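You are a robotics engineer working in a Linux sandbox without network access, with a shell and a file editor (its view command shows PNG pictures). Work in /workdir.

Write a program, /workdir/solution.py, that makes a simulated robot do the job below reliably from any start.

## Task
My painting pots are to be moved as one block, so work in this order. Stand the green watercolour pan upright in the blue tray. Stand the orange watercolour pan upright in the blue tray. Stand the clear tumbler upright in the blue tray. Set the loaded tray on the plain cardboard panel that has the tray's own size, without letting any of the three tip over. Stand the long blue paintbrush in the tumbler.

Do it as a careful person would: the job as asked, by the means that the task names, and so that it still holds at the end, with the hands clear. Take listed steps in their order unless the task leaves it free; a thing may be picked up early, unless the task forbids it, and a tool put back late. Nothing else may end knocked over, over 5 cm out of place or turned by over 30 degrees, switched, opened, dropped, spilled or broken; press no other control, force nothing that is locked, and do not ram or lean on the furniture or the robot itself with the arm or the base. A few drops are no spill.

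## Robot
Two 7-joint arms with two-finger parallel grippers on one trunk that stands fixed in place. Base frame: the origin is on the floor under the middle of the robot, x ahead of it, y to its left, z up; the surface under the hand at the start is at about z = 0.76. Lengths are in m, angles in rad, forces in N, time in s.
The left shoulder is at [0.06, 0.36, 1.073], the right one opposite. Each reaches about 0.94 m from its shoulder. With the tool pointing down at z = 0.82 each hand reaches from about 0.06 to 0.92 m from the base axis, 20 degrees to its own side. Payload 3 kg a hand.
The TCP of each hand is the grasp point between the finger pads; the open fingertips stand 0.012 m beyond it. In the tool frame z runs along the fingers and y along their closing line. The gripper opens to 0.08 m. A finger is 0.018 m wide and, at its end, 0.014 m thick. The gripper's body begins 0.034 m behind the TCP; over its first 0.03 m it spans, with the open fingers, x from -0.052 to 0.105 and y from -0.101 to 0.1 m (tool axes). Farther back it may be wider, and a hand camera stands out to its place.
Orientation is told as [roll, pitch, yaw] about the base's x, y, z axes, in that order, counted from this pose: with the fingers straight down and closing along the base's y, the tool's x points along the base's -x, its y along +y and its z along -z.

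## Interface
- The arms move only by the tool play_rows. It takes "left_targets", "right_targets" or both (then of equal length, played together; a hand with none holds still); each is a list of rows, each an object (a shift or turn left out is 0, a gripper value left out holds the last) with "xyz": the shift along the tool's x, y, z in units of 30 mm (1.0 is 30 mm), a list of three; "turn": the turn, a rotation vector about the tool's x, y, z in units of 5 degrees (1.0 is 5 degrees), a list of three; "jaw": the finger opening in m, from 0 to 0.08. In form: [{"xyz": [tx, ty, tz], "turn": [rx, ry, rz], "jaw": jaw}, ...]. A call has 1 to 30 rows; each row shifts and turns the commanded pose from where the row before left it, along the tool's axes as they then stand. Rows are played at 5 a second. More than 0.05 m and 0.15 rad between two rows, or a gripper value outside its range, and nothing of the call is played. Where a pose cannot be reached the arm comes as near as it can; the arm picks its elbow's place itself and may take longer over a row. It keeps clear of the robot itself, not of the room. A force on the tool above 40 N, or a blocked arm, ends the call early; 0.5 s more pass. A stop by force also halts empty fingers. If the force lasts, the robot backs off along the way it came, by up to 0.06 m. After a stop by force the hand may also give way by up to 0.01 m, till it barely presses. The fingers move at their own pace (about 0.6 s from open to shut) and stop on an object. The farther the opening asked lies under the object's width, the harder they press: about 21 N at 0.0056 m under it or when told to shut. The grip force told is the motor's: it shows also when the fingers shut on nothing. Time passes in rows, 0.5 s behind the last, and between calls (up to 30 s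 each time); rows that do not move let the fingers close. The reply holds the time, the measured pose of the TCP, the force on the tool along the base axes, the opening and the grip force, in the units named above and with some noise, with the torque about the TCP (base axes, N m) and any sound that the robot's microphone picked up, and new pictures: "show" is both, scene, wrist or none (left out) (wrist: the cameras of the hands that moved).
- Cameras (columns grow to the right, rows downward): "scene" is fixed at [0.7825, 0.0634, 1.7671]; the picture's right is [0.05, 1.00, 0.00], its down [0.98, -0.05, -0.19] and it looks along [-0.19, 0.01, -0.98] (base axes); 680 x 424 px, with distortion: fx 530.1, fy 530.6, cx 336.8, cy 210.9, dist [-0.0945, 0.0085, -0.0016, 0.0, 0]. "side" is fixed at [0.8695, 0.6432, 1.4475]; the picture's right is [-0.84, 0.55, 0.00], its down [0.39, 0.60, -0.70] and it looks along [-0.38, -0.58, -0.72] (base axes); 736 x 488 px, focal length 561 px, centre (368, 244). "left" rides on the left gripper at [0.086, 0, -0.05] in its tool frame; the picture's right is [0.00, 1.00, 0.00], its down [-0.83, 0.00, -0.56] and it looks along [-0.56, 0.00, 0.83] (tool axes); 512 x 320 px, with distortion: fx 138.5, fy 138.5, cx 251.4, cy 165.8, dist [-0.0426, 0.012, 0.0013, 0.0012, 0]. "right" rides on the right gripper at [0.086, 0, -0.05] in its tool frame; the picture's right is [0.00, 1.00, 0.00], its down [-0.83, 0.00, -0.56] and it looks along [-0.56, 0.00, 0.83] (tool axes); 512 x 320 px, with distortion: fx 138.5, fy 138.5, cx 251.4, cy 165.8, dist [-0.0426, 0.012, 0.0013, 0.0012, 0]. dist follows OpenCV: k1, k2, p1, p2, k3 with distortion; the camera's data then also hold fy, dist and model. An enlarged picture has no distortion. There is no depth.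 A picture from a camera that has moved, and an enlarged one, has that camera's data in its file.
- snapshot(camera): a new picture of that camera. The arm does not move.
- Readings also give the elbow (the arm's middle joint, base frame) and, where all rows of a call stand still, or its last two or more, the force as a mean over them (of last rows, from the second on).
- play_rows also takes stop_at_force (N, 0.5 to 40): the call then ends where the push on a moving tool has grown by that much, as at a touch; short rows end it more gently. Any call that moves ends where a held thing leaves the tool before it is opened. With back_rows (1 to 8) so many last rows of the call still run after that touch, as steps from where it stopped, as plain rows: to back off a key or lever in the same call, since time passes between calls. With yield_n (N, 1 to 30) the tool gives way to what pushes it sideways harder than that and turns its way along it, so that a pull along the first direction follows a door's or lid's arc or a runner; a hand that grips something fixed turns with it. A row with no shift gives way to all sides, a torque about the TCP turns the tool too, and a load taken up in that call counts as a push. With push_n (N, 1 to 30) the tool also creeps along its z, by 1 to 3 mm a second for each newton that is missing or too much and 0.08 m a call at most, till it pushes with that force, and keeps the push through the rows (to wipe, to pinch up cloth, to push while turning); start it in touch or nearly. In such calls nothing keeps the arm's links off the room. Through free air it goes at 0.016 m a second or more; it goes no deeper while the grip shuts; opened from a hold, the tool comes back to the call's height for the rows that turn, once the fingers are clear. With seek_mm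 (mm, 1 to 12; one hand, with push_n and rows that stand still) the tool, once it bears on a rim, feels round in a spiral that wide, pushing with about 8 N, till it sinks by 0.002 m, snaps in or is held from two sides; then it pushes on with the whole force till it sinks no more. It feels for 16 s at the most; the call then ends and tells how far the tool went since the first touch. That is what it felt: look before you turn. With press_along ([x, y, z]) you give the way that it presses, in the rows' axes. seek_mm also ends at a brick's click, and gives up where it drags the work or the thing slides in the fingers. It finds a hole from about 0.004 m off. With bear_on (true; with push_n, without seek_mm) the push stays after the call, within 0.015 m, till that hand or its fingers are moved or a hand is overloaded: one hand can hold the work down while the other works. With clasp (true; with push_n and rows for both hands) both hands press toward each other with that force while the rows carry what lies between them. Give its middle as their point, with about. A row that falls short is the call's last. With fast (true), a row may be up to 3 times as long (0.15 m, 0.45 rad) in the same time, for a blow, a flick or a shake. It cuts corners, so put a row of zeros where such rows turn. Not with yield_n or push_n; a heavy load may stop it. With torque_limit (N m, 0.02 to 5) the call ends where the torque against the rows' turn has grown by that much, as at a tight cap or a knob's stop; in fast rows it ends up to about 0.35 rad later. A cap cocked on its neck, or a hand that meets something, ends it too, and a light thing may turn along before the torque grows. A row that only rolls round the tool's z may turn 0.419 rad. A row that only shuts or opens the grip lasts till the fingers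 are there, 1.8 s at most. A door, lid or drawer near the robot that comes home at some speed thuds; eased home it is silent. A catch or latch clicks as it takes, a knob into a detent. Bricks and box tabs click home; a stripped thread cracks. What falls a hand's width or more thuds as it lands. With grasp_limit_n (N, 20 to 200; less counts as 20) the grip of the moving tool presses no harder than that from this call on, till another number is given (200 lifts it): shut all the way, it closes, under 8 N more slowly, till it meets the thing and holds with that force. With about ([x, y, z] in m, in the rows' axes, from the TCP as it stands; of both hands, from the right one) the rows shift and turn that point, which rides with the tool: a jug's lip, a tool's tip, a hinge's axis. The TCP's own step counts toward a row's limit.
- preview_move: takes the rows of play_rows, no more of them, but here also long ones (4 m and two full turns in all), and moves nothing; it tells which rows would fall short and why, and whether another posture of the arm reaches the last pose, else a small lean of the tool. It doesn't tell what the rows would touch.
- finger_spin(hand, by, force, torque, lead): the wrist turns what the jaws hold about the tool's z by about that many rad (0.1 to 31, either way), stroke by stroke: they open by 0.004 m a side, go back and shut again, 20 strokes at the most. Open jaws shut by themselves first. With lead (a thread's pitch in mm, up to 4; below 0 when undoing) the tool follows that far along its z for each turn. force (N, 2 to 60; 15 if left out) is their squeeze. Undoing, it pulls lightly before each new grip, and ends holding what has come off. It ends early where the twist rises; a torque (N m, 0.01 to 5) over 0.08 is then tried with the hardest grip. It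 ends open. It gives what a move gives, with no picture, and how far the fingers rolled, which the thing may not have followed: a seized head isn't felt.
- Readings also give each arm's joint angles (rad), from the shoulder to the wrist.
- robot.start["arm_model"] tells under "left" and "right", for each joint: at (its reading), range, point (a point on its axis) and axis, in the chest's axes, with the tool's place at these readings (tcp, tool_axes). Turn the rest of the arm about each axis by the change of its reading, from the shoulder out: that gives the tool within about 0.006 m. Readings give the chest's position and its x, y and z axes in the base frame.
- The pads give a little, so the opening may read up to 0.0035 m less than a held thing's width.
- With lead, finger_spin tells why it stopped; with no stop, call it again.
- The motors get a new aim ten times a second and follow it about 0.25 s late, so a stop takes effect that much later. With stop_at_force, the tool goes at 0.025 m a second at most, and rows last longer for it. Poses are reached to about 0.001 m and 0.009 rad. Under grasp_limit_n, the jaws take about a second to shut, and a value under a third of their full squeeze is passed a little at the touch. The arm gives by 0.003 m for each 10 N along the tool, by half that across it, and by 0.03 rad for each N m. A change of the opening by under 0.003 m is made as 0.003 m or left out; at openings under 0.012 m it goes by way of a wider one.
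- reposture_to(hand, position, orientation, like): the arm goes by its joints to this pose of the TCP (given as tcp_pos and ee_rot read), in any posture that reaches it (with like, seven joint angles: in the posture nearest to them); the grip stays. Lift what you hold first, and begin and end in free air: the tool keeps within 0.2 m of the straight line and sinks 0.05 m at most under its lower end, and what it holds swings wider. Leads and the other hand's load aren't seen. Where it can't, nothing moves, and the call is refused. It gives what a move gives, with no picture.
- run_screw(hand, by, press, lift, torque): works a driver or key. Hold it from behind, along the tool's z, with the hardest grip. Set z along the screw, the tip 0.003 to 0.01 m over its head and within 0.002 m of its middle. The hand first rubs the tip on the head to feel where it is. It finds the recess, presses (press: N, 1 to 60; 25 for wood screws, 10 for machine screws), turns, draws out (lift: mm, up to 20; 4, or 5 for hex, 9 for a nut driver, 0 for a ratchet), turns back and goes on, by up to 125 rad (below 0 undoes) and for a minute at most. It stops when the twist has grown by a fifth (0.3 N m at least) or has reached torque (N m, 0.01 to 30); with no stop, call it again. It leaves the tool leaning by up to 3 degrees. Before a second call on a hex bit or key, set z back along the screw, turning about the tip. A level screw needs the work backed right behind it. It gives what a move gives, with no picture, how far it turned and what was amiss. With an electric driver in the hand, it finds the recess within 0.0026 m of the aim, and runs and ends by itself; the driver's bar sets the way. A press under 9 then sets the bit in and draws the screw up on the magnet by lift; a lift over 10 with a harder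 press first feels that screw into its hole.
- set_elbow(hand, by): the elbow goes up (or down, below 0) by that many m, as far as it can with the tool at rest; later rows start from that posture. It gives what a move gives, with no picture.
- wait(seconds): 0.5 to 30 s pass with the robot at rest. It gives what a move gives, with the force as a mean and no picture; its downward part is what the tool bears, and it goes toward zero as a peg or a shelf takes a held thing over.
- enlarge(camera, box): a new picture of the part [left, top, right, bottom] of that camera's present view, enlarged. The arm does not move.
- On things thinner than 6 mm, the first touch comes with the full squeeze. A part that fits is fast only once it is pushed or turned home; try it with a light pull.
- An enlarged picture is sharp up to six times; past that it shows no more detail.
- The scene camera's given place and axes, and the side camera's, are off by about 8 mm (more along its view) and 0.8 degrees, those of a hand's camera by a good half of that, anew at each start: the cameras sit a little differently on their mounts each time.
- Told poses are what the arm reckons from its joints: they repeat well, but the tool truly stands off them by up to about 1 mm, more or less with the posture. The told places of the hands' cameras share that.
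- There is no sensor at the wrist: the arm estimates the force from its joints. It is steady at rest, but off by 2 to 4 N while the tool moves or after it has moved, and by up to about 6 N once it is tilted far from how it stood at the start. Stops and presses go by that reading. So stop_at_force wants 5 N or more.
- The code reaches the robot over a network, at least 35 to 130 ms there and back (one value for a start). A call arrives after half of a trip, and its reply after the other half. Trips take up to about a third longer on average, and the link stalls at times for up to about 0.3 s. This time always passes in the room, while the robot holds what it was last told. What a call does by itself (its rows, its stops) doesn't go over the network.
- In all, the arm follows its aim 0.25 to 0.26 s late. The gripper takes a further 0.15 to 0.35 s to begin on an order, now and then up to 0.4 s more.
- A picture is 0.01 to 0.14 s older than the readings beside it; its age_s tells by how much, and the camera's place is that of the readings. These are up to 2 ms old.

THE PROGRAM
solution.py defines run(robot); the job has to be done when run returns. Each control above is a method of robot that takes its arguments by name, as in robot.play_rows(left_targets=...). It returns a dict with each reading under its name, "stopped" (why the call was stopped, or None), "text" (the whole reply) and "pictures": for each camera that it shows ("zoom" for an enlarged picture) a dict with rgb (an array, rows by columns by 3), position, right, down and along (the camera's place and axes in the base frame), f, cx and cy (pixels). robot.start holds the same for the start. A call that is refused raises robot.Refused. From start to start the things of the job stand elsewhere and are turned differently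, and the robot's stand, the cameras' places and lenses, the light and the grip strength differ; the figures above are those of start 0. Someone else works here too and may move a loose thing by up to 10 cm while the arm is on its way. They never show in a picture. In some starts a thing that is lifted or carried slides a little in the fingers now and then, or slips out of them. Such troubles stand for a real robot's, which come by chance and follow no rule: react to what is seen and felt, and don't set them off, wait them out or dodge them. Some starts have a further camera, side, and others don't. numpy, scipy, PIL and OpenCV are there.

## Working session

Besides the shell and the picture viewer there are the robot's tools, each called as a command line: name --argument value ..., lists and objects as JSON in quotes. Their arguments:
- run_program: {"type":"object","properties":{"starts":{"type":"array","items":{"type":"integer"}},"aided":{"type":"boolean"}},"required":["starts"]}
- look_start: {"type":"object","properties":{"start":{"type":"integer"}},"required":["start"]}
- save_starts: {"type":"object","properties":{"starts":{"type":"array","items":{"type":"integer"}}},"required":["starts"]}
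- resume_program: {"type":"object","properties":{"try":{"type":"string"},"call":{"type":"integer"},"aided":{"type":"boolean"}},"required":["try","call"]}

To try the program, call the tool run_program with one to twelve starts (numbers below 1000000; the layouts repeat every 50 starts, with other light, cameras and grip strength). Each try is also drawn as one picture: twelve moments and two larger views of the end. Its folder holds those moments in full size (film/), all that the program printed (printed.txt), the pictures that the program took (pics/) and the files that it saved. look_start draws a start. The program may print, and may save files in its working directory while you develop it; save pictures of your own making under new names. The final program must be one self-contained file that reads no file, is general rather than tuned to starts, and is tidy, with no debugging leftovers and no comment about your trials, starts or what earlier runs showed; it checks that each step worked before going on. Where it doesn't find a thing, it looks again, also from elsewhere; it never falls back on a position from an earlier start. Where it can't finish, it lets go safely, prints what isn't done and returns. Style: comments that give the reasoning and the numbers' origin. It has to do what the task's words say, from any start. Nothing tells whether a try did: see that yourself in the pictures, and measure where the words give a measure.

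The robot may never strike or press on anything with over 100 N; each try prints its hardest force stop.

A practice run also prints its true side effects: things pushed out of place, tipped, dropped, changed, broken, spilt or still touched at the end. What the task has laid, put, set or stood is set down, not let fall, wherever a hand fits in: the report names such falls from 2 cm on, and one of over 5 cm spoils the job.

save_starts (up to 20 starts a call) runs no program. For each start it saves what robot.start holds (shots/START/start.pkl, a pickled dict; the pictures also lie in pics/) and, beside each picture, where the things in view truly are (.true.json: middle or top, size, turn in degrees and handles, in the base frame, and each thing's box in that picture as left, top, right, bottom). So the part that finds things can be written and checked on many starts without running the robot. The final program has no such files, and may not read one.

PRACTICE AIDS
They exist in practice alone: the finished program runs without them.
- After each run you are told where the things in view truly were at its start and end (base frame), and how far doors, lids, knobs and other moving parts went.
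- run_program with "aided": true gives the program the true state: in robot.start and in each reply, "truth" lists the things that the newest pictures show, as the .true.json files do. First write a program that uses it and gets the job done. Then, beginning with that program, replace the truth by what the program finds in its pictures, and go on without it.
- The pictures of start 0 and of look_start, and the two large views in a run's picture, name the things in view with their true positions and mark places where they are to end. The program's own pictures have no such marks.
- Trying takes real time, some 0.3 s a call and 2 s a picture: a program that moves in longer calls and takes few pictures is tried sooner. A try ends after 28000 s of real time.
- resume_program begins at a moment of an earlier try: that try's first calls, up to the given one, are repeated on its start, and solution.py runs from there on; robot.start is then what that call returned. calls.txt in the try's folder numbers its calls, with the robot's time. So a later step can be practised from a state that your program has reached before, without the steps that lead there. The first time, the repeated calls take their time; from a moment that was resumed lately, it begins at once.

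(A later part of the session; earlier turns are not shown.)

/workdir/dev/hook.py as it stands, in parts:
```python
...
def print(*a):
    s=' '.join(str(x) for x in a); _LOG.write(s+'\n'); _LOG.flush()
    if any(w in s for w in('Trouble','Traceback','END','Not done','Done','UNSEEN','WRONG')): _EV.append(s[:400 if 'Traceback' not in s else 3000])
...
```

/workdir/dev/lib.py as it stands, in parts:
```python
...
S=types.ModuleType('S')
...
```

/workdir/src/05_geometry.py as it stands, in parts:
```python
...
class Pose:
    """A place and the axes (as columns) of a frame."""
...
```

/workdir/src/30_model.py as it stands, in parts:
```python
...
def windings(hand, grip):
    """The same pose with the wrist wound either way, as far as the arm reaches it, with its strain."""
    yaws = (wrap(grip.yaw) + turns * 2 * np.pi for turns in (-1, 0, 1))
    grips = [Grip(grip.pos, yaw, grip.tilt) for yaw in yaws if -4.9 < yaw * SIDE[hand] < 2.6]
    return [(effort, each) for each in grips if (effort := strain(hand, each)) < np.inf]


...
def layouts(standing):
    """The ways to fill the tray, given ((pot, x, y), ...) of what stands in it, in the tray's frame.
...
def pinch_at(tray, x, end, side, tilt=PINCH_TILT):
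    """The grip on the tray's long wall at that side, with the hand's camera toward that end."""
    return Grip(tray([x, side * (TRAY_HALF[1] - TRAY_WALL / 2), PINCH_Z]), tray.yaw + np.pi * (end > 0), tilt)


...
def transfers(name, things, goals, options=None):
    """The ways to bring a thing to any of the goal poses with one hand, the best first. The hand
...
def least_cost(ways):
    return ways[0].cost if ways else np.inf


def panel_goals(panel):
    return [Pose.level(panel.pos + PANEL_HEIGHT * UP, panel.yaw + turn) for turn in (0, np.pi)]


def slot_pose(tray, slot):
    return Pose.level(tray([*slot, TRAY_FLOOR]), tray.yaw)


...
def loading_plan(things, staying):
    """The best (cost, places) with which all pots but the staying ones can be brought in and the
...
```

```bash
cd /workdir; sed -n 260,495p src/30_model.py; cat src/40_robot.py
```

```text
def pinch_at(tray, x, end, side, tilt=PINCH_TILT):
    """The grip on the tray's long wall at that side, with the hand's camera toward that end."""
    return Grip(tray([x, side * (TRAY_HALF[1] - TRAY_WALL / 2), PINCH_Z]), tray.yaw + np.pi * (end > 0), tilt)


def grasps(name, things, tilts):
    """The grips by which a thing can be taken where it is, each with a cost."""
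    pose = things[name]
    if name in POTS:
        height = PAN_GRASP_Z if name in PANS else TUMBLER_GRASP_Z
        return [(4 * abs(tilt), Grip(pose.pos + height * UP, yaw, tilt))
                for tilt in tilts for yaw in pose.yaw + np.radians(np.arange(0, 360, 12))]
    if name == "brush":
        # A tilted finger dips one corner, by nearly its half width for each rad.
        middle = pose([BRUSH_GRASP_X, 0, BRUSH_GRASP_Z])
        return [(4 * abs(tilt), Grip(middle + 0.008 * abs(tilt) * UP, pose.yaw + turn, tilt))
                for turn in (np.pi, 0.0) for tilt in tilts]
    # Rough weights in kg, from the things' sizes: only the balance point matters.
    weights = {"tray": 0.06, "tumbler": 0.2, PANS[0]: 0.03, PANS[1]: 0.03}
    load = with_load("tray", things)
    places = [pose.inverse()(things[each].pos)[0] for each in load]
    balance = np.average(places, weights=[weights[each] for each in load])
    tilts = (PINCH_TILT,) if "tumbler" in load else tilts
    # The load's twist about the pinch makes a weak grip creep, so it counts for more than a tight fit.
    return [(130 * abs(x - balance) + abs(tilt), pinch_at(pose, x, end, side, tilt))
            for x in np.arange(-0.051, 0.052, 0.003) for end in (1, -1) for side in (1, -1) for tilt in tilts]


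def tightness(gaps, wanted):
    return np.inf if gaps.min() < LEAST_ROOM else 3 * np.maximum(1 - gaps / wanted, 0.0).sum()


Transfer = collections.namedtuple("Transfer", "cost hand pick place goal")


def opening_for(name, things):
    """How wide the jaws go round a thing: no wider than for letting go if it stands in the tray."""
    wide, narrow, _ = jaws(name)
    return narrow if name in contents(things) else wide


def usable(name, things, options, hands):
    """Those of the (cost, grip) options that a hand reaches and has room for, as (cost, hand, grip)."""
    opening = opening_for(name, things)
    # Room for fingers and body. There's little in the tray, but the rim that a pinch has to pass is
    # known only to 2 mm.
    wanted = (0.006, 0.003) if name == "tray" else 0.003 if name in contents(things) else 0.012
    others = cloud(things, [name])
    others = others[np.linalg.norm(others - things[name].pos, axis=1) < 0.22]
    own = things[name](SURFACES[name])
    found = []
    for cost, grip in options:
        reached = [(hand, effort, each) for hand in hands for effort, each in windings(hand, grip)
                   if strain(hand, each.raised_to(TRAVEL_Z)) < np.inf]
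        if reached:
            cost += tightness(room(grip, opening, others, own), wanted)
            found += [(cost + effort, hand, each) for hand, effort, each in reached if cost < np.inf]
    return sorted(found, key=cost_of)


def placings(name, things, goal, hand, grip):
    """How a hand that holds a thing by that grip can set it down at the goal: (cost, grip)."""
    there = after_move(things, name, goal)
    if name in POTS:
        # A round thing may be turned on the way.
        options = grasps(name, there, [grip.tilt])
    else:
        options = [(0.0, Grip.nearest(goal @ things[name].inverse() @ grip.pose, grip.yaw))]
    # Over the tumbler the hand's camera has to be on top, where it sees both ferrule and tumbler.
    return [(cost, place) for cost, _, place in usable(name, there, options, [hand])
            if place.tilt > 0 or not is_standing(goal)]


def is_standing(brush):
    return brush.tilt > 0.5


def route(pick, place, goal):
    """Grips that stand for the hand's way from the pick on."""
    if is_standing(goal):
        stations = [place.shifted(by) for by in brush_approach(goal)] + [place, place.backed(0.08)]
    else:
        stations = [place.shifted(0.03 * UP), place]
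    return [pick.shifted(0.03 * UP).toward(stations[0], k / 6) for k in range(6)] + stations


def transfers(name, things, goals, options=None):
    """The ways to bring a thing to any of the goal poses with one hand, the best first. The hand
    points straight down unless only a tilted one gets there."""
    found = []
    for tilts in ((0.0,), (-0.3, 0.3)):
        picks = usable(name, things, options or grasps(name, things, tilts), HANDS)
        for goal in goals:
            known = {}
            for cost, hand, pick in picks if name in POTS else picks[:16]:
                key = (hand, pick.tilt) if name in POTS else pick
                if key not in known:
                    known[key] = placings(name, things, goal, hand, pick)
                for more, place in known[key]:
                    turn = place.yaw - pick.yaw
                    end = Pose.level(goal.pos, things[name].yaw + turn) if name in POTS else goal
                    if pick.tilt or place.tilt:
                        # A tilted hand swings its wrist out as it turns.
                        more += max(strain(hand, grip) for grip in route(pick, place, goal))
                    if more < np.inf:
                        found.append(Transfer(cost + more + 0.25 * abs(turn), hand, pick, place, end))
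        if found or options:
            break
    return sorted(found, key=cost_of)


def least_cost(ways):
    return ways[0].cost if ways else np.inf


def panel_goals(panel):
    return [Pose.level(panel.pos + PANEL_HEIGHT * UP, panel.yaw + turn) for turn in (0, np.pi)]


def slot_pose(tray, slot):
    return Pose.level(tray([*slot, TRAY_FLOOR]), tray.yaw)


def standing_brush(tumbler, direction, lean, offset):
    """The brush leaning that way, with its handle's end 2 mm over the tumbler's floor at the far side."""
    axes = about_z(direction) @ about_y(lean - np.pi / 2)
    tip = tumbler.pos + about_z(direction) @ [-offset, 0, TUMBLER_FLOOR + 0.002]
    return Pose(tip - axes @ BRUSH_TIP, axes)


def brush_goals(tumbler):
    return [standing_brush(tumbler, direction, *BRUSH_LET_GO) for direction in np.radians(np.arange(0, 360, 15))]


def brush_approach(goal):
    """The brush's stations on the way to its goal, as shifts from it: short of the tumbler, where the
    camera sees that whole; with the tip 25 mm over the middle of its mouth; and 15 mm inside."""
    lean = unit(goal.axes[:, 0] * [1, 1, 0])
    over = BRUSH_LET_GO[1] * lean + (TUMBLER_HEIGHT - TUMBLER_FLOOR + 0.023) * UP
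    return over - 0.15 * lean, over, over - 0.04 * UP


def loading_plan(things, staying):
    """The best (cost, places) with which all pots but the staying ones can be brought in and the
    tray then be carried to the panel; the cost is inf if there's no way from where things are."""
    tray = things["tray"]
    standing = tuple((pot, *np.round(tray.inverse()(things[pot].pos)[:2], 4)) for pot in staying)
    missing = [pot for pot in POTS if pot not in staying]
    best = np.inf, None
    for cost, slots, pinch in layouts(standing):
        loaded = dict(things, **{pot: slot_pose(tray, slots[pot]) for pot in missing})
        stages = [("tray", loaded, panel_goals(things["panel"]), [(0.0, pinch_at(tray, *pinch))])]
        state = things
        for pot in missing:
            free = all(np.linalg.norm(state[other].pos - loaded[pot].pos) > radius_of(other) + radius_of(pot) - 0.002
                       for other in POTS if other != pot)
            stages.append((pot, state, [loaded[pot]] if free else [], None))
            state = dict(state, **{pot: loaded[pot]})
        for name, state, goals, options in stages:
            if cost < best[0]:
                cost += least_cost(transfers(name, state, goals, options))
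        if cost < best[0]:
            best = cost, slots
    return best


def carry_lift(name):
    """A tumbler that slips has to fall clear of the fingers (they reach 31 mm down it), or they would
    drag it over. A pan clears the tray's wall even if it has slid to the fingertips, 11 mm down.
    The tray is kept lowest, since nothing in it may tip."""
    return {"tray": 0.016, "brush": 0.025}.get(name, 0.043)


def with_load(name, things):
    return [name] + (contents(things) if name == "tray" else [])


def carrying_way(name, things, clutter, held, start, end):
    """Grips that carry a thing, `held` so in the tool's frame, from start to above the end. They go no
    higher than it takes to pass over everything: should the thing slip, it hasn't far to fall.
    Also returns for each whether the thing would be about to hit another there if it hung 25 mm lower."""
    load = with_load(name, things)
    own = things[name].inverse()(np.vstack([things[each](SURFACES[each]) for each in load]))
    shape = [box(*zip(own.min(0), own.max(0)))]
    others = np.vstack([cloud(things, load), clutter])
    hand = HAND_BODY + finger_boxes(jaws(name)[2][1])
    # The brush's tip swings by 2 mm for each degree that it turns in the fingers.
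    spare = 0.022 if name == "brush" else 0.007
    count = 2 + int(np.linalg.norm(end.pos - start.pos) / 0.015 + abs(end.yaw - start.yaw) / 0.1
                    + abs(end.tilt - start.tilt) / 0.1)
    way = [start.toward(end, share) for share in np.linspace(0, 1, count)]
    # Heights count from where the thing's lowest point would touch the table.
    grounds = [grip.pos[2] + TABLE_Z - (grip.pose @ held)(own)[:, 2].min() for grip in way]
    lifts, lift = [], max(carry_lift(name), start.pos[2] - grounds[0] - 0.002)
    for grip, ground in zip(way, grounds):
        near = others[np.linalg.norm(others[:, :2] - grip.pos[:2], axis=1) < 0.25]
        while lift < 0.15:
            at = grip.at_height(ground + lift).pose
            if distance_to(hand, at, near) > 0.007 and distance_to(shape, at @ held, near) > spare:
                break
            lift += 0.002
        lifts.append(lift)
    lifts[-1] = max(lift, end.pos[2] - grounds[-1])
    # The climb begins early, by at most 12 mm from one grip to the next.
    lifts = [max(lifts[k] - 0.012 * max(k - i - 1, 0) for k in range(i, count)) for i in range(count)]
    way = [grip.at_height(ground + lift) for grip, ground, lift in zip(way, grounds, lifts)]
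    return way, [distance_to(shape, (grip.pose @ held).shifted(-0.025 * UP), others) < 0.006 for grip in way]


def has_room(name, things, clutter, pose, grip):
    """Whether a pot or the tray, and the hand that holds it by that grip, fit in at this pose."""
    there = after_move(things, name, pose)
    others = np.vstack([cloud(things, with_load(name, things)), clutter])
    outline = (TRAY_HALF,) if name == "tray" else ((radius_of(name),) * 2, radius_of(name))
    return (box_distance(pose.inverse()(others)[:, :2], *outline).min() > 0.002
            and room(grip, opening_for(name, there), others, pose(SURFACES[name])).min() > LEAST_ROOM)


def free_spots(name, things, floor, bare):
    """Poses on bare table with 0.02 m to spare all round, those near to the thing and the middle first."""
    others = cloud(things, with_load(name, things))
    others = np.vstack([others, things["panel"](SURFACES["tray"])])
    free = bare & (cKDTree(others[:, :2]).query(floor[..., :2])[0] > 0.005)
    spare = cv2.distanceTransform(np.pad(free.astype(np.uint8), 1), cv2.DIST_L2, 5)[1:-1, 1:-1] * 0.005
    period = SHAPES[name].period
    spots = []
    for yaw in np.arange(0, period, np.pi / 6) if period else [0.0]:
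        shape = SURFACES[name] @ about_z(yaw).T
        for middle in floor[::6, ::6][spare[::6, ::6] > 0.02]:
            cells = np.round((middle + shape - floor[0, 0])[:, :2] / 0.005).astype(int)
            if spare[tuple(np.clip(cells, 0, np.subtract(spare.shape, 1)).T)].min() > 0.02:
                spots.append(Pose.level(middle, yaw))
    return sorted(spots, key=lambda spot: np.linalg.norm(spot.pos[:2] - [0.58, 0.0])
                  + 0.5 * np.linalg.norm(spot.pos - things[name].pos))

# ----------------------------------------------------------------------------------------------
# Moving and looking
# ----------------------------------------------------------------------------------------------

# Mean shift and turn per row. A move starts and ends softly, so its peak is 1.5 times that,
# which still is within a row's limits of 0.05 m and 0.15 rad.
BRISK, STEADY, GENTLE, CREEPING = (0.03, 0.09), (0.018, 0.07), (0.01, 0.04), (0.003, 0.02)
TOUCH_N = 7.0    # the force reading drifts by up to 4 N in a move


class Arms:
    def __init__(self, robot):
        self.robot = robot
        self.reading = dict(robot.start)

    def call(self, control, **arguments):
        try:
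            reply = getattr(self.robot, control)(**arguments)
        except self.robot.Refused as refusal:
            raise Trouble(f"{control} was refused: {refusal}") from None
        self.reading.update(reply)
        return reply

    def tool(self, hand):
        turn = Rotation.from_euler("xyz", self.reading[hand + "_ee_rot"]).as_matrix()
        return Pose(self.reading[hand + "_tcp_pos"], turn @ TOOL_DOWN)

    def grip(self, hand):
        """The tool's pose as a grip. The last joint's angle tells how far the wrist is wound."""
        tool = self.tool(hand)
        bearing = np.arctan2(tool.pos[1] - 0.36 * SIDE[hand], tool.pos[0] - 0.06)
        return Grip.nearest(tool, bearing + SIDE[hand] * self.reading[hand + "_joint angles"][6])

    def gap(self, hand):
        return self.reading[hand + "_finger_gap"]

    def rows(self, hand, grips):
        """The rows that lead from the measured pose through these grips."""
        poses = [self.tool(hand)] + [grip.pose for grip in grips]
        steps = [before.inverse() @ after for before, after in zip(poses, poses[1:])]
        return [{"xyz": (step.pos / 0.03).tolist(),
                 "turn": (Rotation.from_matrix(step.axes).as_rotvec() / np.radians(5)).tolist()} for step in steps]

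    def move(self, hand, way, pace=BRISK, jaw=None, touch=None):
        """Goes through the grips of `way`. Returns why the arm stopped early, or None. With `touch`
        it stops at that force, and goes at 0.025 m/s at most."""
        way = [self.grip(hand)] + list(way)
        lengths = [max(np.linalg.norm(b.pos - a.pos) / pace[0],
                       np.hypot(b.yaw - a.yaw, b.tilt - a.tilt) / pace[1], 1e-6) for a, b in zip(way, way[1:])]
        marks = np.cumsum([0.0] + lengths)
        shares = np.linspace(0, 1, int(marks[-1]) + 2)[1:]
        places = np.interp(marks[-1] * shares ** 2 * (3 - 2 * shares), marks, np.arange(len(way)))
        legs = np.minimum(places.astype(int), len(way) - 2)
        rows = self.rows(hand, [way[leg].toward(way[leg + 1], place - leg) for leg, place in zip(legs, places)])
        if jaw is not None:
            rows[0]["jaw"] = jaw
        guard = {"stop_at_force": touch} if touch else {}
        for first in range(0, len(rows), 30):
            stopped = self.call("play_rows", **{hand + "_targets": rows[first:first + 30]}, **guard)["stopped"]
            if stopped:
                return stopped
        return None

    def miss(self, hand, grip):
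        """How far the tool is from a grip; a turn counts by what it does 0.1 m from the TCP."""
        error = self.tool(hand).inverse() @ grip.pose
        return max(np.linalg.norm(error.pos), 0.1 * Rotation.from_matrix(error.axes).magnitude())

    def go(self, hand, way, pace=BRISK, jaw=None, touch=None, within=0.006):
        """A move that has to get there. What is missing at the end is made up in small steps."""
        stopped = self.move(hand, way, pace, jaw, touch)
        if stopped and touch and len(way) == 1:
            # The force reading's drift may pass for one touch, but hardly for two in a row.
            stopped = self.move(hand, way, GENTLE, touch=touch)
        for _ in range(2):
            if not stopped and within < self.miss(hand, way[-1]) < 0.02:
                stopped = self.move(hand, way[-1:], GENTLE, touch=touch)
        if stopped or self.miss(hand, way[-1]) > max(within, 0.003):
            raise Trouble(f"the {hand} hand didn't get where it was sent ({stopped or 'it fell short'})")

    def set_jaw(self, hand, opening):
        self.call("play_rows", **{hand + "_targets": [{"jaw": opening}]})
        return self.gap(hand)

    def can_follow(self, hand, way):
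        text = self.call("preview_move", **{hand + "_targets": self.rows(hand, way)})["text"]
        return "fall short" not in text


class Eyes:
    """Takes pictures. Each knows what stands in its line of sight: the hand, and the known things."""

    def __init__(self, arms, things):
        self.arms, self.things = arms, things
        pictures = arms.robot.start["pictures"]
        self.mounts = {camera: np.zeros(6) for camera in pictures}
        self.first_tool = {hand: arms.tool(hand) for hand in HANDS}
        self.lens = {hand: arms.tool(hand).inverse()(pictures[hand]["position"]) for hand in HANDS}
        self.first = {camera: self.view(camera, picture) for camera, picture in pictures.items()}
        self.fixed = [camera for camera in pictures if camera not in HANDS]

    def view(self, camera, picture):
        blocking = solids(self.things)
        if camera in HANDS:
            tool = self.arms.tool(camera)
            blocking["hand"] = tool, HAND_BODY[:2] + finger_boxes(self.arms.gap(camera))
            # Camera and tool are one piece. Placing it by the tool makes the arm's own error drop out.
            picture = dict(picture, position=tool(self.lens[camera]))
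        return View(picture, camera, self.mounts[camera], blocking)

    def snapshot(self, camera):
        return self.view(camera, self.arms.call("snapshot", camera=camera)["pictures"][camera])

    def in_sight(self, camera, points):
        """The pixels of those points that the camera would show now."""
        if camera in HANDS:
            points = (self.first_tool[camera] @ self.arms.tool(camera).inverse())(points)
        pixels = self.first[camera].project(points)
        return pixels[self.first[camera].inside(pixels)]

    def sees(self, camera, points):
        return len(self.in_sight(camera, points)) >= len(points) / 2

    def zoom(self, camera, points):
        """A picture enlarged to these points; the whole one if they nearly fill it or are out of sight."""
        pixels, full = self.in_sight(camera, points), np.array(self.first[camera].rgb.shape[1::-1])
        low, high = (pixels.min(0), pixels.max(0)) if len(pixels) else (0, full)
        share = max(np.max((high - low + 6) / full), 1 / 6)
        if share > 0.7:
            return self.snapshot(camera)
        corner = np.clip((low + high - share * full) / 2, 0, (1 - share) * full)
        frame = [int(edge) for edge in (*corner, *(corner + share * full))]
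        return self.view(camera, self.arms.call("enlarge", camera=camera, box=frame)["pictures"]["zoom"])


def surroundings(name, pose, margin):
    """Points up to that far round a thing's outline."""
    return (pose(SHAPES[name].outline(UP)[0]) + circle(margin, 0.0, 8)[:, None]).reshape(-1, 3)
```

```bash
cd /workdir; cat dev/lib.py dev/base.py | head -60; for f in dev/t2[0-9].py dev/t3*.py; do echo "== $f"; head -5 $f; done; cat dev/hook.py; cat runs/027_start47/calls.txt | cut -c1-160; ls shots | tr '\n' ' '
```

```text
import glob,types,sys
S=types.ModuleType('S')
for f in sorted(glob.glob('/workdir/src/*.py')): exec(compile(open(f).read(),f,'exec'),S.__dict__)
import numpy as np, cv2, pickle
from scipy.spatial.transform import Rotation as Rot
R0=np.diag([-1.,1.,-1.])
def rotm(rpy): return Rot.from_euler('xyz',rpy).as_matrix()@R0
def down(yaw,tilt=0.0):
    return Rot.from_euler('z',yaw).as_matrix()@R0@Rot.from_euler('y',tilt).as_matrix()
def project(pic,P):
    P=np.atleast_2d(P)-pic['position']
    z=P@pic['along']; x=P@pic['right']/z; y=P@pic['down']/z
    if 'dist' in pic and pic['dist'] is not None:
        k1,k2,p1,p2,k3=pic['dist']; r2=x*x+y*y; g=1+k1*r2+k2*r2**2+k3*r2**3
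        x,y=x*g+2*p1*x*y+p2*(r2+2*x*x), y*g+p1*(r2+2*y*y)+2*p2*x*y
    return np.c_[pic['cx']+pic['f']*x,pic['cy']+pic.get('fy',pic['f'])*y]
class B:
    def __init__(s,robot):
        s.r=robot; s.last=dict(robot.start); s.log=[]
    def up(s,rep):
        s.last.update({k:v for k,v in rep.items() if k!='pictures'}); return rep
    def pose(s,h): return np.array(s.last[h+'_tcp_pos']),rotm(s.last[h+'_ee_rot'])
    def move(s,h,p=None,R=None,jaw=None,step=0.04,ang=0.14,**kw):
        p0,Ra=s.pose(h)
        p=p0 if p is None else np.array(p,float); R=Ra if R is None else R
        rv=Rot.from_matrix(Ra.T@R).as_rotvec()
        n=int(max(1,np.ceil(np.linalg.norm(p-p0)/step),np.ceil(np.linalg.norm(rv)/ang)))
        rows=[]
        for i in range(n):
            Ri=Ra@Rot.from_rotvec(rv*i/n).as_matrix()
            row={'xyz':list(Ri.T@(p-p0)/n/0.03),'turn':list(rv/n/np.radians(5))}
            if jaw is not None: row['jaw']=jaw
            rows.append(row)
        for i in range(0,n,30):
            rep=s.up(s.r.play_rows(**{h+'_targets':rows[i:i+30]},**kw))
            if rep['stopped']: print('STOP',rep['stopped']); break
        q,Rq=s.pose(h)
        print(h,'err',np.round((q-p)*1000,1),'rot',np.round(Rot.from_matrix(Rq@R.T).as_rotvec(),3),'F',rep.get(h+'_wrist_force'),'M',rep.get(h+'_moment'),'gap',rep.get(h+'_finger_gap'),rep.get(h+'_grip_force'),'t',rep['clock'])
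        return rep
    def jaw(s,h,w,**kw):
        rep=s.up(s.r.play_rows(**{h+'_targets':[{'jaw':w}]},**kw))
        print(h,'jaw',w,rep.get(h+'_finger_gap'),rep.get(h+'_grip_force'),'t',rep['clock'])
        return rep
    def snap(s,c,tag=''):
        rep=s.up(s.r.snapshot(camera=c)); s.log.append((tag,c,dict(s.last),rep['pictures'][c])); return rep['pictures'][c]
    def zoom(s,c,box,tag=''):
        rep=s.up(s.r.enlarge(camera=c,box=[int(b) for b in box])); s.log.append((tag,c,dict(s.last),rep['pictures']['zoom'])); return rep['pictures']['zoom']
    def zoom_at(s,c,P,half,tag=''):
        u,v=project(s.r.start['pictures'][c],P)[0]
        return s.zoom(c,[max(0,u-half),max(0,v-half),u+half,v+half],tag)
    def save(s): pickle.dump(s.log,open('log.pkl','wb'))
def truth(rep,name):
    for t in rep['truth']:
        if t['name']==name and 'centre' in t: return t
def allt(rep):
    return {t['name']:t for t in rep['truth'] if 'centre' in t}
def show(b,names):
    rep=b.up(b.r.snapshot(camera='side')); T=allt(rep)
    for n in names:
        if n in T: print('   ',n,T[n]['centre'],T[n]['yaw'],T[n]['tilt'],T[n]['foot_top_z'])
== dev/t20.py
import sys; sys.path.insert(0,'/workdir/dev')
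from view import *
ims=[]
for run,name in [a.split(':') for a in sys.argv[1:]]:
    V=views(run); sh=[s for s in pickle.load(open(f'/workdir/runs/{run}/shots.pkl','rb')) if s[0].startswith(name)][-1]
== dev/t21.py
import sys; sys.path.insert(0,'/workdir/dev')
from view import *
tray=S.Pose.level([0.6,0,0.76],0)
for c,slots,pinch in S.layouts(())[::4]:
    print(c,{k:v*1000 for k,v in slots.items()},pinch)
== dev/t22.py
import sys,glob,os; sys.path.insert(0,'/workdir/dev')
from view import *
rows=[]
for d in sorted(glob.glob('/workdir/runs/01[0-7]_start*')):
    if not os.path.exists(d+'/log.pkl'): continue
== dev/t23.py
# layout gap that the standing pans leave, in past runs
import sys,glob,os; sys.path.insert(0,'/workdir/dev')
from view import *
out={1:[],2:[]}
for d in sorted(glob.glob('/workdir/runs/01[4789]_start*')):
== dev/t24.py
import sys,glob,os,time; sys.path.insert(0,'/workdir/dev')
from view import *
for d in sorted(glob.glob('/workdir/runs/'+sys.argv[1])):
    V=views(os.path.basename(d)); out=[]
    for n,name,pos,axes,reach in pickle.load(open(d+'/sights.pkl','rb')):
== dev/t25.py
import sys,glob,os,time,itertools; sys.path.insert(0,'/workdir/dev')
from view import *
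sh=S.SHAPES['panel']
for d in sorted(glob.glob('/workdir/runs/'+sys.argv[1])):
    V=views(os.path.basename(d)); out=[]
== dev/t26.py
import sys,glob,os; sys.path.insert(0,'/workdir/dev')
from view import *
sh=S.SHAPES['tumbler']; ims=[]
for run in '017_start100 017_start105 018_start119 018_start121 019_start150 019_start151 019_start155 021_start150 021_start159 021_start169 021_start171'.split():
    V=views(run); seen={s[0] for s in pickle.load(open(f'/workdir/runs/{run}/sights.pkl','rb'))}; out=[]
== dev/t27.py
import sys,glob,os,types,collections; sys.path.insert(0,'/workdir/dev')
from view import *
N=collections.Counter()
for d in sorted(sum((glob.glob('/workdir/runs/'+p) for p in sys.argv[1:]),[])):
    run=os.path.basename(d); V=views(run); seen={s[0] for s in pickle.load(open(d+'/sights.pkl','rb'))}; out=[]; job=None; name=None
== dev/t28.py
import sys,glob,os; sys.path.insert(0,'/workdir/dev')
from view import *
sh=S.SHAPES['brush']; quiet=[]
for d in sorted(sum((glob.glob('/workdir/runs/'+p) for p in sys.argv[1:]),[])):
    run=os.path.basename(d); V=views(run); seen={s[0] for s in pickle.load(open(d+'/sights.pkl','rb'))}; out=[]; first=True; big=False
== dev/t29.py
import sys,glob,os; sys.path.insert(0,'/workdir/dev')
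from view import *
rows=[]
for d in sorted(sum((glob.glob('/workdir/runs/'+p) for p in sys.argv[1:]),[])):
    run=os.path.basename(d); V=views(run); cur=None
== dev/t3.py
import sys; sys.path.insert(0,'dev')
from lib import S; from data import *; import cv2,time
np.set_printoptions(precision=2,suppress=True,linewidth=150)
for off in (0,-0.5):
  S.PIXEL_OFFSET=off; o=[]
== dev/t30.py
import sys; sys.path.insert(0,'dev')
from t7 import *
for i in map(int,sys.argv[1:]):
    th=start_things(i); tray=th['tray']; res={}
    for cost,slots,pinch in S.layouts(()):
== dev/t31.py
import sys,glob,os; sys.path.insert(0,'/workdir/dev')
from view import *
for d in sorted(sum((glob.glob('/workdir/runs/'+p) for p in sys.argv[1:]),[])):
    run=os.path.basename(d); V=views(run); prev=None
    for n in list(V.keys()):


# ---- DEV HOOK ----
import pickle, traceback, time, builtins
_LOG=open('dev.txt','w'); _EV=[]
def print(*a):
    s=' '.join(str(x) for x in a); _LOG.write(s+'\n'); _LOG.flush()
    if any(w in s for w in('Trouble','Traceback','END','Not done','Done','UNSEEN','WRONG')): _EV.append(s[:400 if 'Traceback' not in s else 3000])
TN={'green watercolour pan':'green pan','orange watercolour pan':'orange pan','tumbler':'tumbler','parts tray':'tray','cardboard panel':'panel','art brush':'brush'}
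class Spy:
    def __init__(s,robot):
        s._r=robot; s.start=robot.start; s.Refused=robot.Refused; s.log=[]; s.n=0; s.truth={}; s.job=None; s.last=dict(robot.start); s.sights=[]; s.truth_n=-1
        s.take(robot.start)
        for c,p in robot.start['pictures'].items(): s.log.append((0,c,p,dict(s.truth),{k:v for k,v in s.last.items() if k not in('pictures','truth','text')},{}))
    def take(s,rep):
        for t in rep.get('truth') or []:
            if t['name'] in TN and 'centre' in t:
                n=TN[t['name']]; o=s.truth.get(n); s.truth[n]=t
                h=s.job.holding if s.job else None
                if h and h.name==n:
                    s.truth_n=s.n
                    tool=s.job.arms.tool(h.hand); loc=tool.inverse()(np.array(t['centre']))*1000
                    print(f"      [{s.n}] held {n}: centre in tool {np.round(loc,1)} yaw {t['yaw']} tilt {t['tilt']} z {t['foot_top_z']}")
                elif o and (np.linalg.norm(np.subtract(o['centre'],t['centre']))>0.0025 or abs(o['tilt']-t['tilt'])>2):
                    if not(h and h.name=='tray' and n in POTS and t['tilt']<3):
                        print(f"      [{s.n}] truth {n}: {o['centre']} {o['yaw']} -> {t['centre']} {t['yaw']} tilt {t['tilt']}")
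    def __getattr__(s,name):
        f=getattr(s._r,name)
        def g(**kw):
            s.n+=1
            inj=name=='play_rows' and inject(s,kw)
            rep=f(**kw)
            if inj: rep['stopped']='injected'
            s.last.update(rep)
            if s.job: s.job.arms.reading.update({k:v for k,v in rep.items()})
            if name=='preview_move' and 'every row' not in rep['text']: print(f"      [{s.n}] preview:",rep['text'][:200])
            if rep.get('stopped'): print(f"      [{s.n}] t={rep.get('clock')} STOPPED:",rep['stopped'],{k:v for k,v in rep.items() if k.endswith(('tcp_pos','_force','gap')) and k[:4]==list(kw)[0][:4]})
            for line in rep['text'].split('\n'):
                if any(w in line for w in('sound','thud','click','heard')): print(f"      [{s.n}] SOUND",line[:150])
            if rep.get('pictures'): s.take(rep)
            for c,p in (rep.get('pictures') or {}).items():
                s.log.append((s.n,kw.get('camera',c),p,dict(s.truth),{k:v for k,v in s.last.items() if k not in('pictures','truth','text')},dict(things={k:(v.pos,v.axes) for k,v in s.job.things.items()},holding=s.job.holding and (s.job.holding.name,s.job.holding.hand,s.job.holding.pose.pos,s.job.holding.pose.axes))))
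            return rep
        return g
import random
DROPS={}
def inject(spy,kw):
    job=spy.job; h=job and job.holding
    if not h or h.name not in DROPS or 'stop_at_force' in kw or 'tray' not in job.things: return False
    rows=kw.get(h.hand+'_targets')
    if not rows or len(rows)<5: return False
    tool=job.arms.tool(h.hand); start=tool.pos.copy()
    for k,r in enumerate(rows):
        tool=tool@Pose(np.array(r['xyz'])*0.03,Rotation.from_rotvec(np.radians(5)*np.array(r['turn'])).as_matrix())
        d=box_distance(job.things['panel' if h.name=='tray' else 'tray'].inverse()(tool.pos)[:2],TRAY_HALF)
        if d<DROPS[h.name] and np.linalg.norm(tool.pos[:2]-start[:2])>0.01:
            k=max(k-1,0); rows[k]['jaw']=min(job.arms.gap(h.hand)+0.007,0.08); del rows[k+5:]
            while len(rows)<k+5: rows.append({})
            rows[k+4]={'jaw':0.0}
            print(f'Trouble INJECT {h.name} at {DROPS.pop(h.name):.3f}'); return True
    return False
def _err(job,name):
    t=job.arms.robot.truth.get(name); p=job.things.get(name)
    if not t or p is None: return ''
    per=SHAPES[name].period
    return f"err {np.round((p.pos[:2]-t['centre'][:2])*1000,1)}"+(f" {np.degrees(wrap(p.yaw-np.radians(t['yaw']),per)):.1f}deg" if per else '')
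def _wrap(name,fmt):
    f=getattr(Job,name)
    def g(self,*a,**k):
        r=f(self,*a,**k)
        print(f"   [{self.arms.robot.n}] t={self.arms.reading['clock']} {name}",fmt(self,r,*a,**k)); return r
    setattr(Job,name,g)
_wrap('look',lambda j,r,c,n,*a,**k:f"{c} {n} {r} {_err(j,n) if r else ''}")
_wrap('survey',lambda j,r:{n:_err(j,n) for n in j.things})
_wrap('take',lambda j,r,n,*a:f"{n} {r.hand} cost {r.cost:.1f} yaw {r.pick.yaw:.2f},{r.pick.tilt:.2f}->{r.place.yaw:.2f},{r.place.tilt:.2f} gap {j.arms.gap(r.hand)}")
_wrap('follow',lambda j,r,*a,**k:f"slid={r} at {np.round(j.arms.tool(j.holding.hand).pos,3)} gap {j.arms.gap(j.holding.hand)}")
_wrap('release',lambda j,r,*a,**k:'')
_wrap('relocate',lambda j,r,n,*a,**k:n)
_wrap('confirm_standing',lambda j,r,*a,**k:np.round(j.things['brush'].pos,3))
_ch=Job.check_hold
def check_hold(self):
    r=_ch(self)
    spy=self.arms.robot; n=self.holding.name; t=spy.truth.get(n)
    if r: print('Trouble (small slide noted)',n)
    if t and spy.truth_n==spy.n:
        mid={'tumbler':0.0425,'tray':0.015,'brush':0.005}.get(n,0.009)
        d=self.things[n](mid*UP)-t['centre']; dt=abs(np.degrees(self.things[n].tilt)-t['tilt'])
        if np.linalg.norm(d)>0.004 or dt>4.5: print(f"      [{spy.n}] UNSEEN SLIDE {n} {np.round(-d*1000,1)} tilt {dt:.0f}")
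    return r
Job.check_hold=check_hold
_sight=Job.sight
def tpose(job,name):
    t=job.arms.robot.truth.get(name)
    if not t or t['tilt']>6: return None
    return Pose.level(np.array(t['centre'])-{'tumbler':0.0425,'tray':0.015,'brush':0.005,'panel':0.0015}.get(name,0.009)*UP,np.radians(t['yaw']))
def sight(self,camera,name,pose,reach,*a,**k):
    spy=self.arms.robot; n0=spy.n
    r=_sight(self,camera,name,pose,reach,*a,**k)
    if spy.n==n0: return r
    spy.sights.append((spy.n,name,pose.pos,pose.axes,reach))
    t=tpose(self,name)
    if t is None: return r
    if r is None and np.abs(t.pos-pose.pos)[:2].max()<reach and not(name=='panel' and 'tray' in self.things and np.linalg.norm(self.things['tray'].pos-t.pos)<0.01):
        print(f"      [{spy.n}] MISS {name} reach {reach}")
    elif r is not None and displacement(name,t,r)>0.006:
        print(f"      [{spy.n}] WRONG {name} by {displacement(name,t,r):.4f}")
    return r
Job.sight=sight
def run(robot):
    spy=Spy(robot); job=Job(spy); spy.job=job; t=time.process_time()
    try: EXPERIMENT(job) if 'EXPERIMENT' in globals() else job.run()
    except Exception: print(traceback.format_exc())
    finally:
        pickle.dump((spy.log,job.eyes.mounts),open('log.pkl','wb')); pickle.dump(spy.sights,open('sights.pkl','wb'))
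        print('END calls',spy.n,'pics',len(spy.log),'clock',job.arms.reading['clock'],'cpu',round(time.process_time()-t))
        builtins.print('\n'.join(e if len(e)>400 else e[:110] for e in _EV[-6:]))
1 2.4 s play_rows
2 5.5 s play_rows
3 5.5 s snapshot
4 9.3 s play_rows
5 9.4 s snapshot
6 13.1 s play_rows
7 13.2 s snapshot
8 18.0 s play_rows
9 20.9 s play_rows
10 21.0 s snapshot
11 24.8 s play_rows
12 24.8 s snapshot
13 28.6 s play_rows
14 28.7 s snapshot
15 63.4 s play_rows
0 1 10 11 12 13 14 15 16 17 18 19 2 20 21 22 23 24 25 26 27 28 29 3 4 5 6 7 8 9 
```

```bash
cd /workdir; cat dev/t7.py dev/t30.py; cat > dev/t32.py <<'E'
import sys; sys.path.insert(0,'dev')
from lib import S
import numpy as np, time
P=S.Pose.level; r=np.radians
th={'green pan':P([.648,.23,.76],0),'orange pan':P([.706,.367,.76],0),'tumbler':P([.704,-.244,.76],0),'tray':P([.681,.076,.76],r(111)),'panel':P([.662,-.53,.76],r(74)),'brush':P([.578,-.186,.76],r(80))}
print(S.loading_plan(th,()))
tray=th['tray']
for cost,slots,pinch in S.layouts(()):
    loaded=dict(th,**{p:S.slot_pose(tray,slots[p]) for p in S.POTS})
    w=S.transfers('tray',loaded,S.panel_goals(th['panel']),[(0.0,S.pinch_at(tray,*pinch))])
    st=th; cs=[]
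    for p in S.POTS:
        cs.append(S.least_cost(S.transfers(p,st,[loaded[p]]))); st=dict(st,**{p:loaded[p]})
    g=S.pinch_at(tray,*pinch)
    pk=[(h,round(e,2),round(x.yaw,2)) for h in S.HANDS for e,x in S.windings(h,g)]
    pl=[[(h,round(e,2),round(x.yaw,2)) for h in S.HANDS for e,x in S.windings(h,S.pinch_at(G,*pinch))] for G in S.panel_goals(th['panel'])]
    print(round(cost,2),np.round(pinch,3),S.least_cost(w),np.round(cs,2),pk,pl)
E
python3 dev/t32.py
```

```text
import sys; sys.path.insert(0,'dev')
from lib import S; from data import *; import time
K={'green':'green pan','orange':'orange pan'}
def things_of(T):
    return {K.get(n,n):S.Pose.level([t['centre'][0],t['centre'][1],0.76],np.radians(t['yaw'])) for n,t in T.items()}
PAN={9:(0.688,-0.287,96),12:(0.708,-0.469,-136),26:(0.619,-0.43,-66),11:(0.58,-0.35,30)}
def start_things(i):
    _,T=start_pics(i); th=things_of(T)
    if 'panel' not in th: x,y,a=PAN[i]; th['panel']=S.Pose.level([x,y,0.76],np.radians(a))
    return th
if __name__=='__main__':
    t=time.time()
    for g,s,p in S.layouts(())[::4]: print(round(g,1),{k:np.round(v*1000,1).tolist() for k,v in s.items()},np.round(p,4))
    print(time.time()-t)
    for i in range(30):
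        th=start_things(i); t=time.time(); c,b=S.loading_plan(th,[]); t1=time.time()-t
        msg=''
        if b:
            st=dict(th,**{p:S.slot_pose(th['tray'],b[p]) for p in S.POTS})
            w=S.transfers('tray',st,S.panel_goals(th['panel']))[0]
            st=S.after_move(st,'tray',w.goal)
            B=S.transfers('brush',st,S.brush_goals(st['tumbler']))
            msg=f'tray {w.hand} {w.cost:.1f} yaw {w.pick.yaw:.1f}->{w.place.yaw:.1f} | brush '+(f'{B[0].hand} {B[0].cost:.1f} {B[0].pick.yaw:.1f},{B[0].pick.tilt:.1f}->{B[0].place.yaw:.1f},{B[0].place.tilt:.2f}' if B else 'NONE')
        print(i,round(c,1),b and [np.round(v*1000).astype(int).tolist() for v in b.values()],round(t1,1),msg,round(time.time()-t-t1,1))
import sys; sys.path.insert(0,'dev')
from t7 import *
for i in map(int,sys.argv[1:]):
    th=start_things(i); tray=th['tray']; res={}
    for cost,slots,pinch in S.layouts(()):
        loaded=dict(th,**{p:S.slot_pose(tray,slots[p]) for p in S.POTS})
        st=[S.least_cost(S.transfers('tray',loaded,S.panel_goals(th['panel']),[(0.0,S.pinch_at(tray,*pinch))]))]
        state=th
        for p in S.POTS:
            if sum(st)<np.inf: st.append(S.least_cost(S.transfers(p,state,[loaded[p]]))); state=dict(state,**{p:loaded[p]})
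        kind='beside' if abs(pinch[0])>0.03 else 'main'
        if kind not in res or cost+sum(st)<res[kind][0]: res[kind]=(cost+sum(st),cost,st)
    print(i,*[f"{k} {v[0]:.1f} = {v[1]:.1f}+{np.round(v[2],1)}" for k,v in res.items()],sep=' | ',flush=True)
(np.float64(3.7677226768727903), {'green pan': array([-0.0063966 , -0.02149205]), 'orange pan': array([-0.04649205,  0.00399049]), 'tumbler': array([0.03749205, 0.01249205])})
0.0 [-0.012  1.    -1.   ] inf [1.19 0.01 0.62] [('left', np.float64(0.94), -1.2)] [[('right', np.float64(0.0), -1.85)], [('right', np.float64(0.0), 1.29)]]
0.0 [-0.012  1.     1.   ] 2.5483543988276045 [1.19 0.01 0.01] [('left', np.float64(0.0), -1.2), ('right', np.float64(0.0), -1.2)] [[('right', np.float64(0.0), -1.85)], [('right', np.float64(0.0), 1.29)]]
0.0 [ 0.012 -1.    -1.   ] inf [1.19 0.01 0.16] [('left', np.float64(0.81), 1.94)] [[('right', np.float64(0.0), 1.29)], [('right', np.float64(0.0), -1.85)]]
0.0 [ 0.012 -1.     1.   ] 2.5483543988273825 [1.19 0.01 0.01] [('left', np.float64(1.34), 1.94), ('right', np.float64(0.0), 1.94)] [[('right', np.float64(0.0), 1.29)], [('right', np.float64(0.0), -1.85)]]
0.0 [-0.012  1.    -1.   ] inf [0.19 1.01 0.62] [('left', np.float64(0.94), -1.2)] [[('right', np.float64(0.0), -1.85)], [('right', np.float64(0.0), 1.29)]]
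0.0 [-0.012  1.     1.   ] 2.5483543969401143 [0.19 1.01 0.01] [('left', np.float64(0.0), -1.2), ('right', np.float64(0.0), -1.2)] [[('right', np.float64(0.0), -1.85)], [('right', np.float64(0.0), 1.29)]]
0.0 [ 0.012 -1.    -1.   ] inf [0.19 1.01 0.16] [('left', np.float64(0.81), 1.94)] [[('right', np.float64(0.0), 1.29)], [('right', np.float64(0.0), -1.85)]]
0.0 [ 0.012 -1.     1.   ] 2.5483543969401143 [0.19 1.01 0.01] [('left', np.float64(1.34), 1.94), ('right', np.float64(0.0), 1.94)] [[('right', np.float64(0.0), 1.29)], [('right', np.float64(0.0), -1.85)]]
3.38 [-0.045  1.    -1.   ] 3.869865877149473 [0.19 1.01 0.01] [('right', np.float64(0.96), -1.2)] [[('right', np.float64(0.0), -1.85)], [('right', np.float64(0.0), 1.29)]]
3.38 [-0.045  1.     1.   ] 2.052621148106759 [0.19 1.01 0.61] [('left', np.float64(0.1), -1.2), ('right', np.float64(0.0), -1.2)] [[('right', np.float64(0.0), -1.85)], [('right', np.float64(0.0), 1.29)]]
3.38 [ 0.045 -1.    -1.   ] inf [0.19 1.01 0.01] [('left', np.float64(0.67), 1.94)] [[('right', np.float64(0.0), 1.29)], [('right', np.float64(0.0), -1.85)]]
3.38 [ 0.045 -1.     1.   ] 2.311310019876329 [0.19 1.01 0.16] [('left', np.float64(1.15), 1.94), ('right', np.float64(0.17), 1.94)] [[('right', np.float64(0.0), 1.29)], [('right', np.float64(0.0), -1.85)]]
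3.38 [-0.045  1.    -1.   ] 3.8698658915006696 [1.19 0.01 0.01] [('right', np.float64(0.96), -1.2)] [[('right', np.float64(0.0), -1.85)], [('right', np.float64(0.0), 1.29)]]
3.38 [-0.045  1.     1.   ] 2.052621162584906 [1.19 0.01 0.61] [('left', np.float64(0.1), -1.2), ('right', np.float64(0.0), -1.2)] [[('right', np.float64(0.0), -1.85)], [('right', np.float64(0.0), 1.29)]]
3.38 [ 0.045 -1.    -1.   ] inf [1.19 0.01 0.01] [('left', np.float64(0.67), 1.94)] [[('right', np.float64(0.0), 1.29)], [('right', np.float64(0.0), -1.85)]]
3.38 [ 0.045 -1.     1.   ] 2.311310035057507 [1.19 0.01 0.16] [('left', np.float64(1.15), 1.94), ('right', np.float64(0.17), 1.94)] [[('right', np.float64(0.0), 1.29)], [('right', np.float64(0.0), -1.85)]]
```

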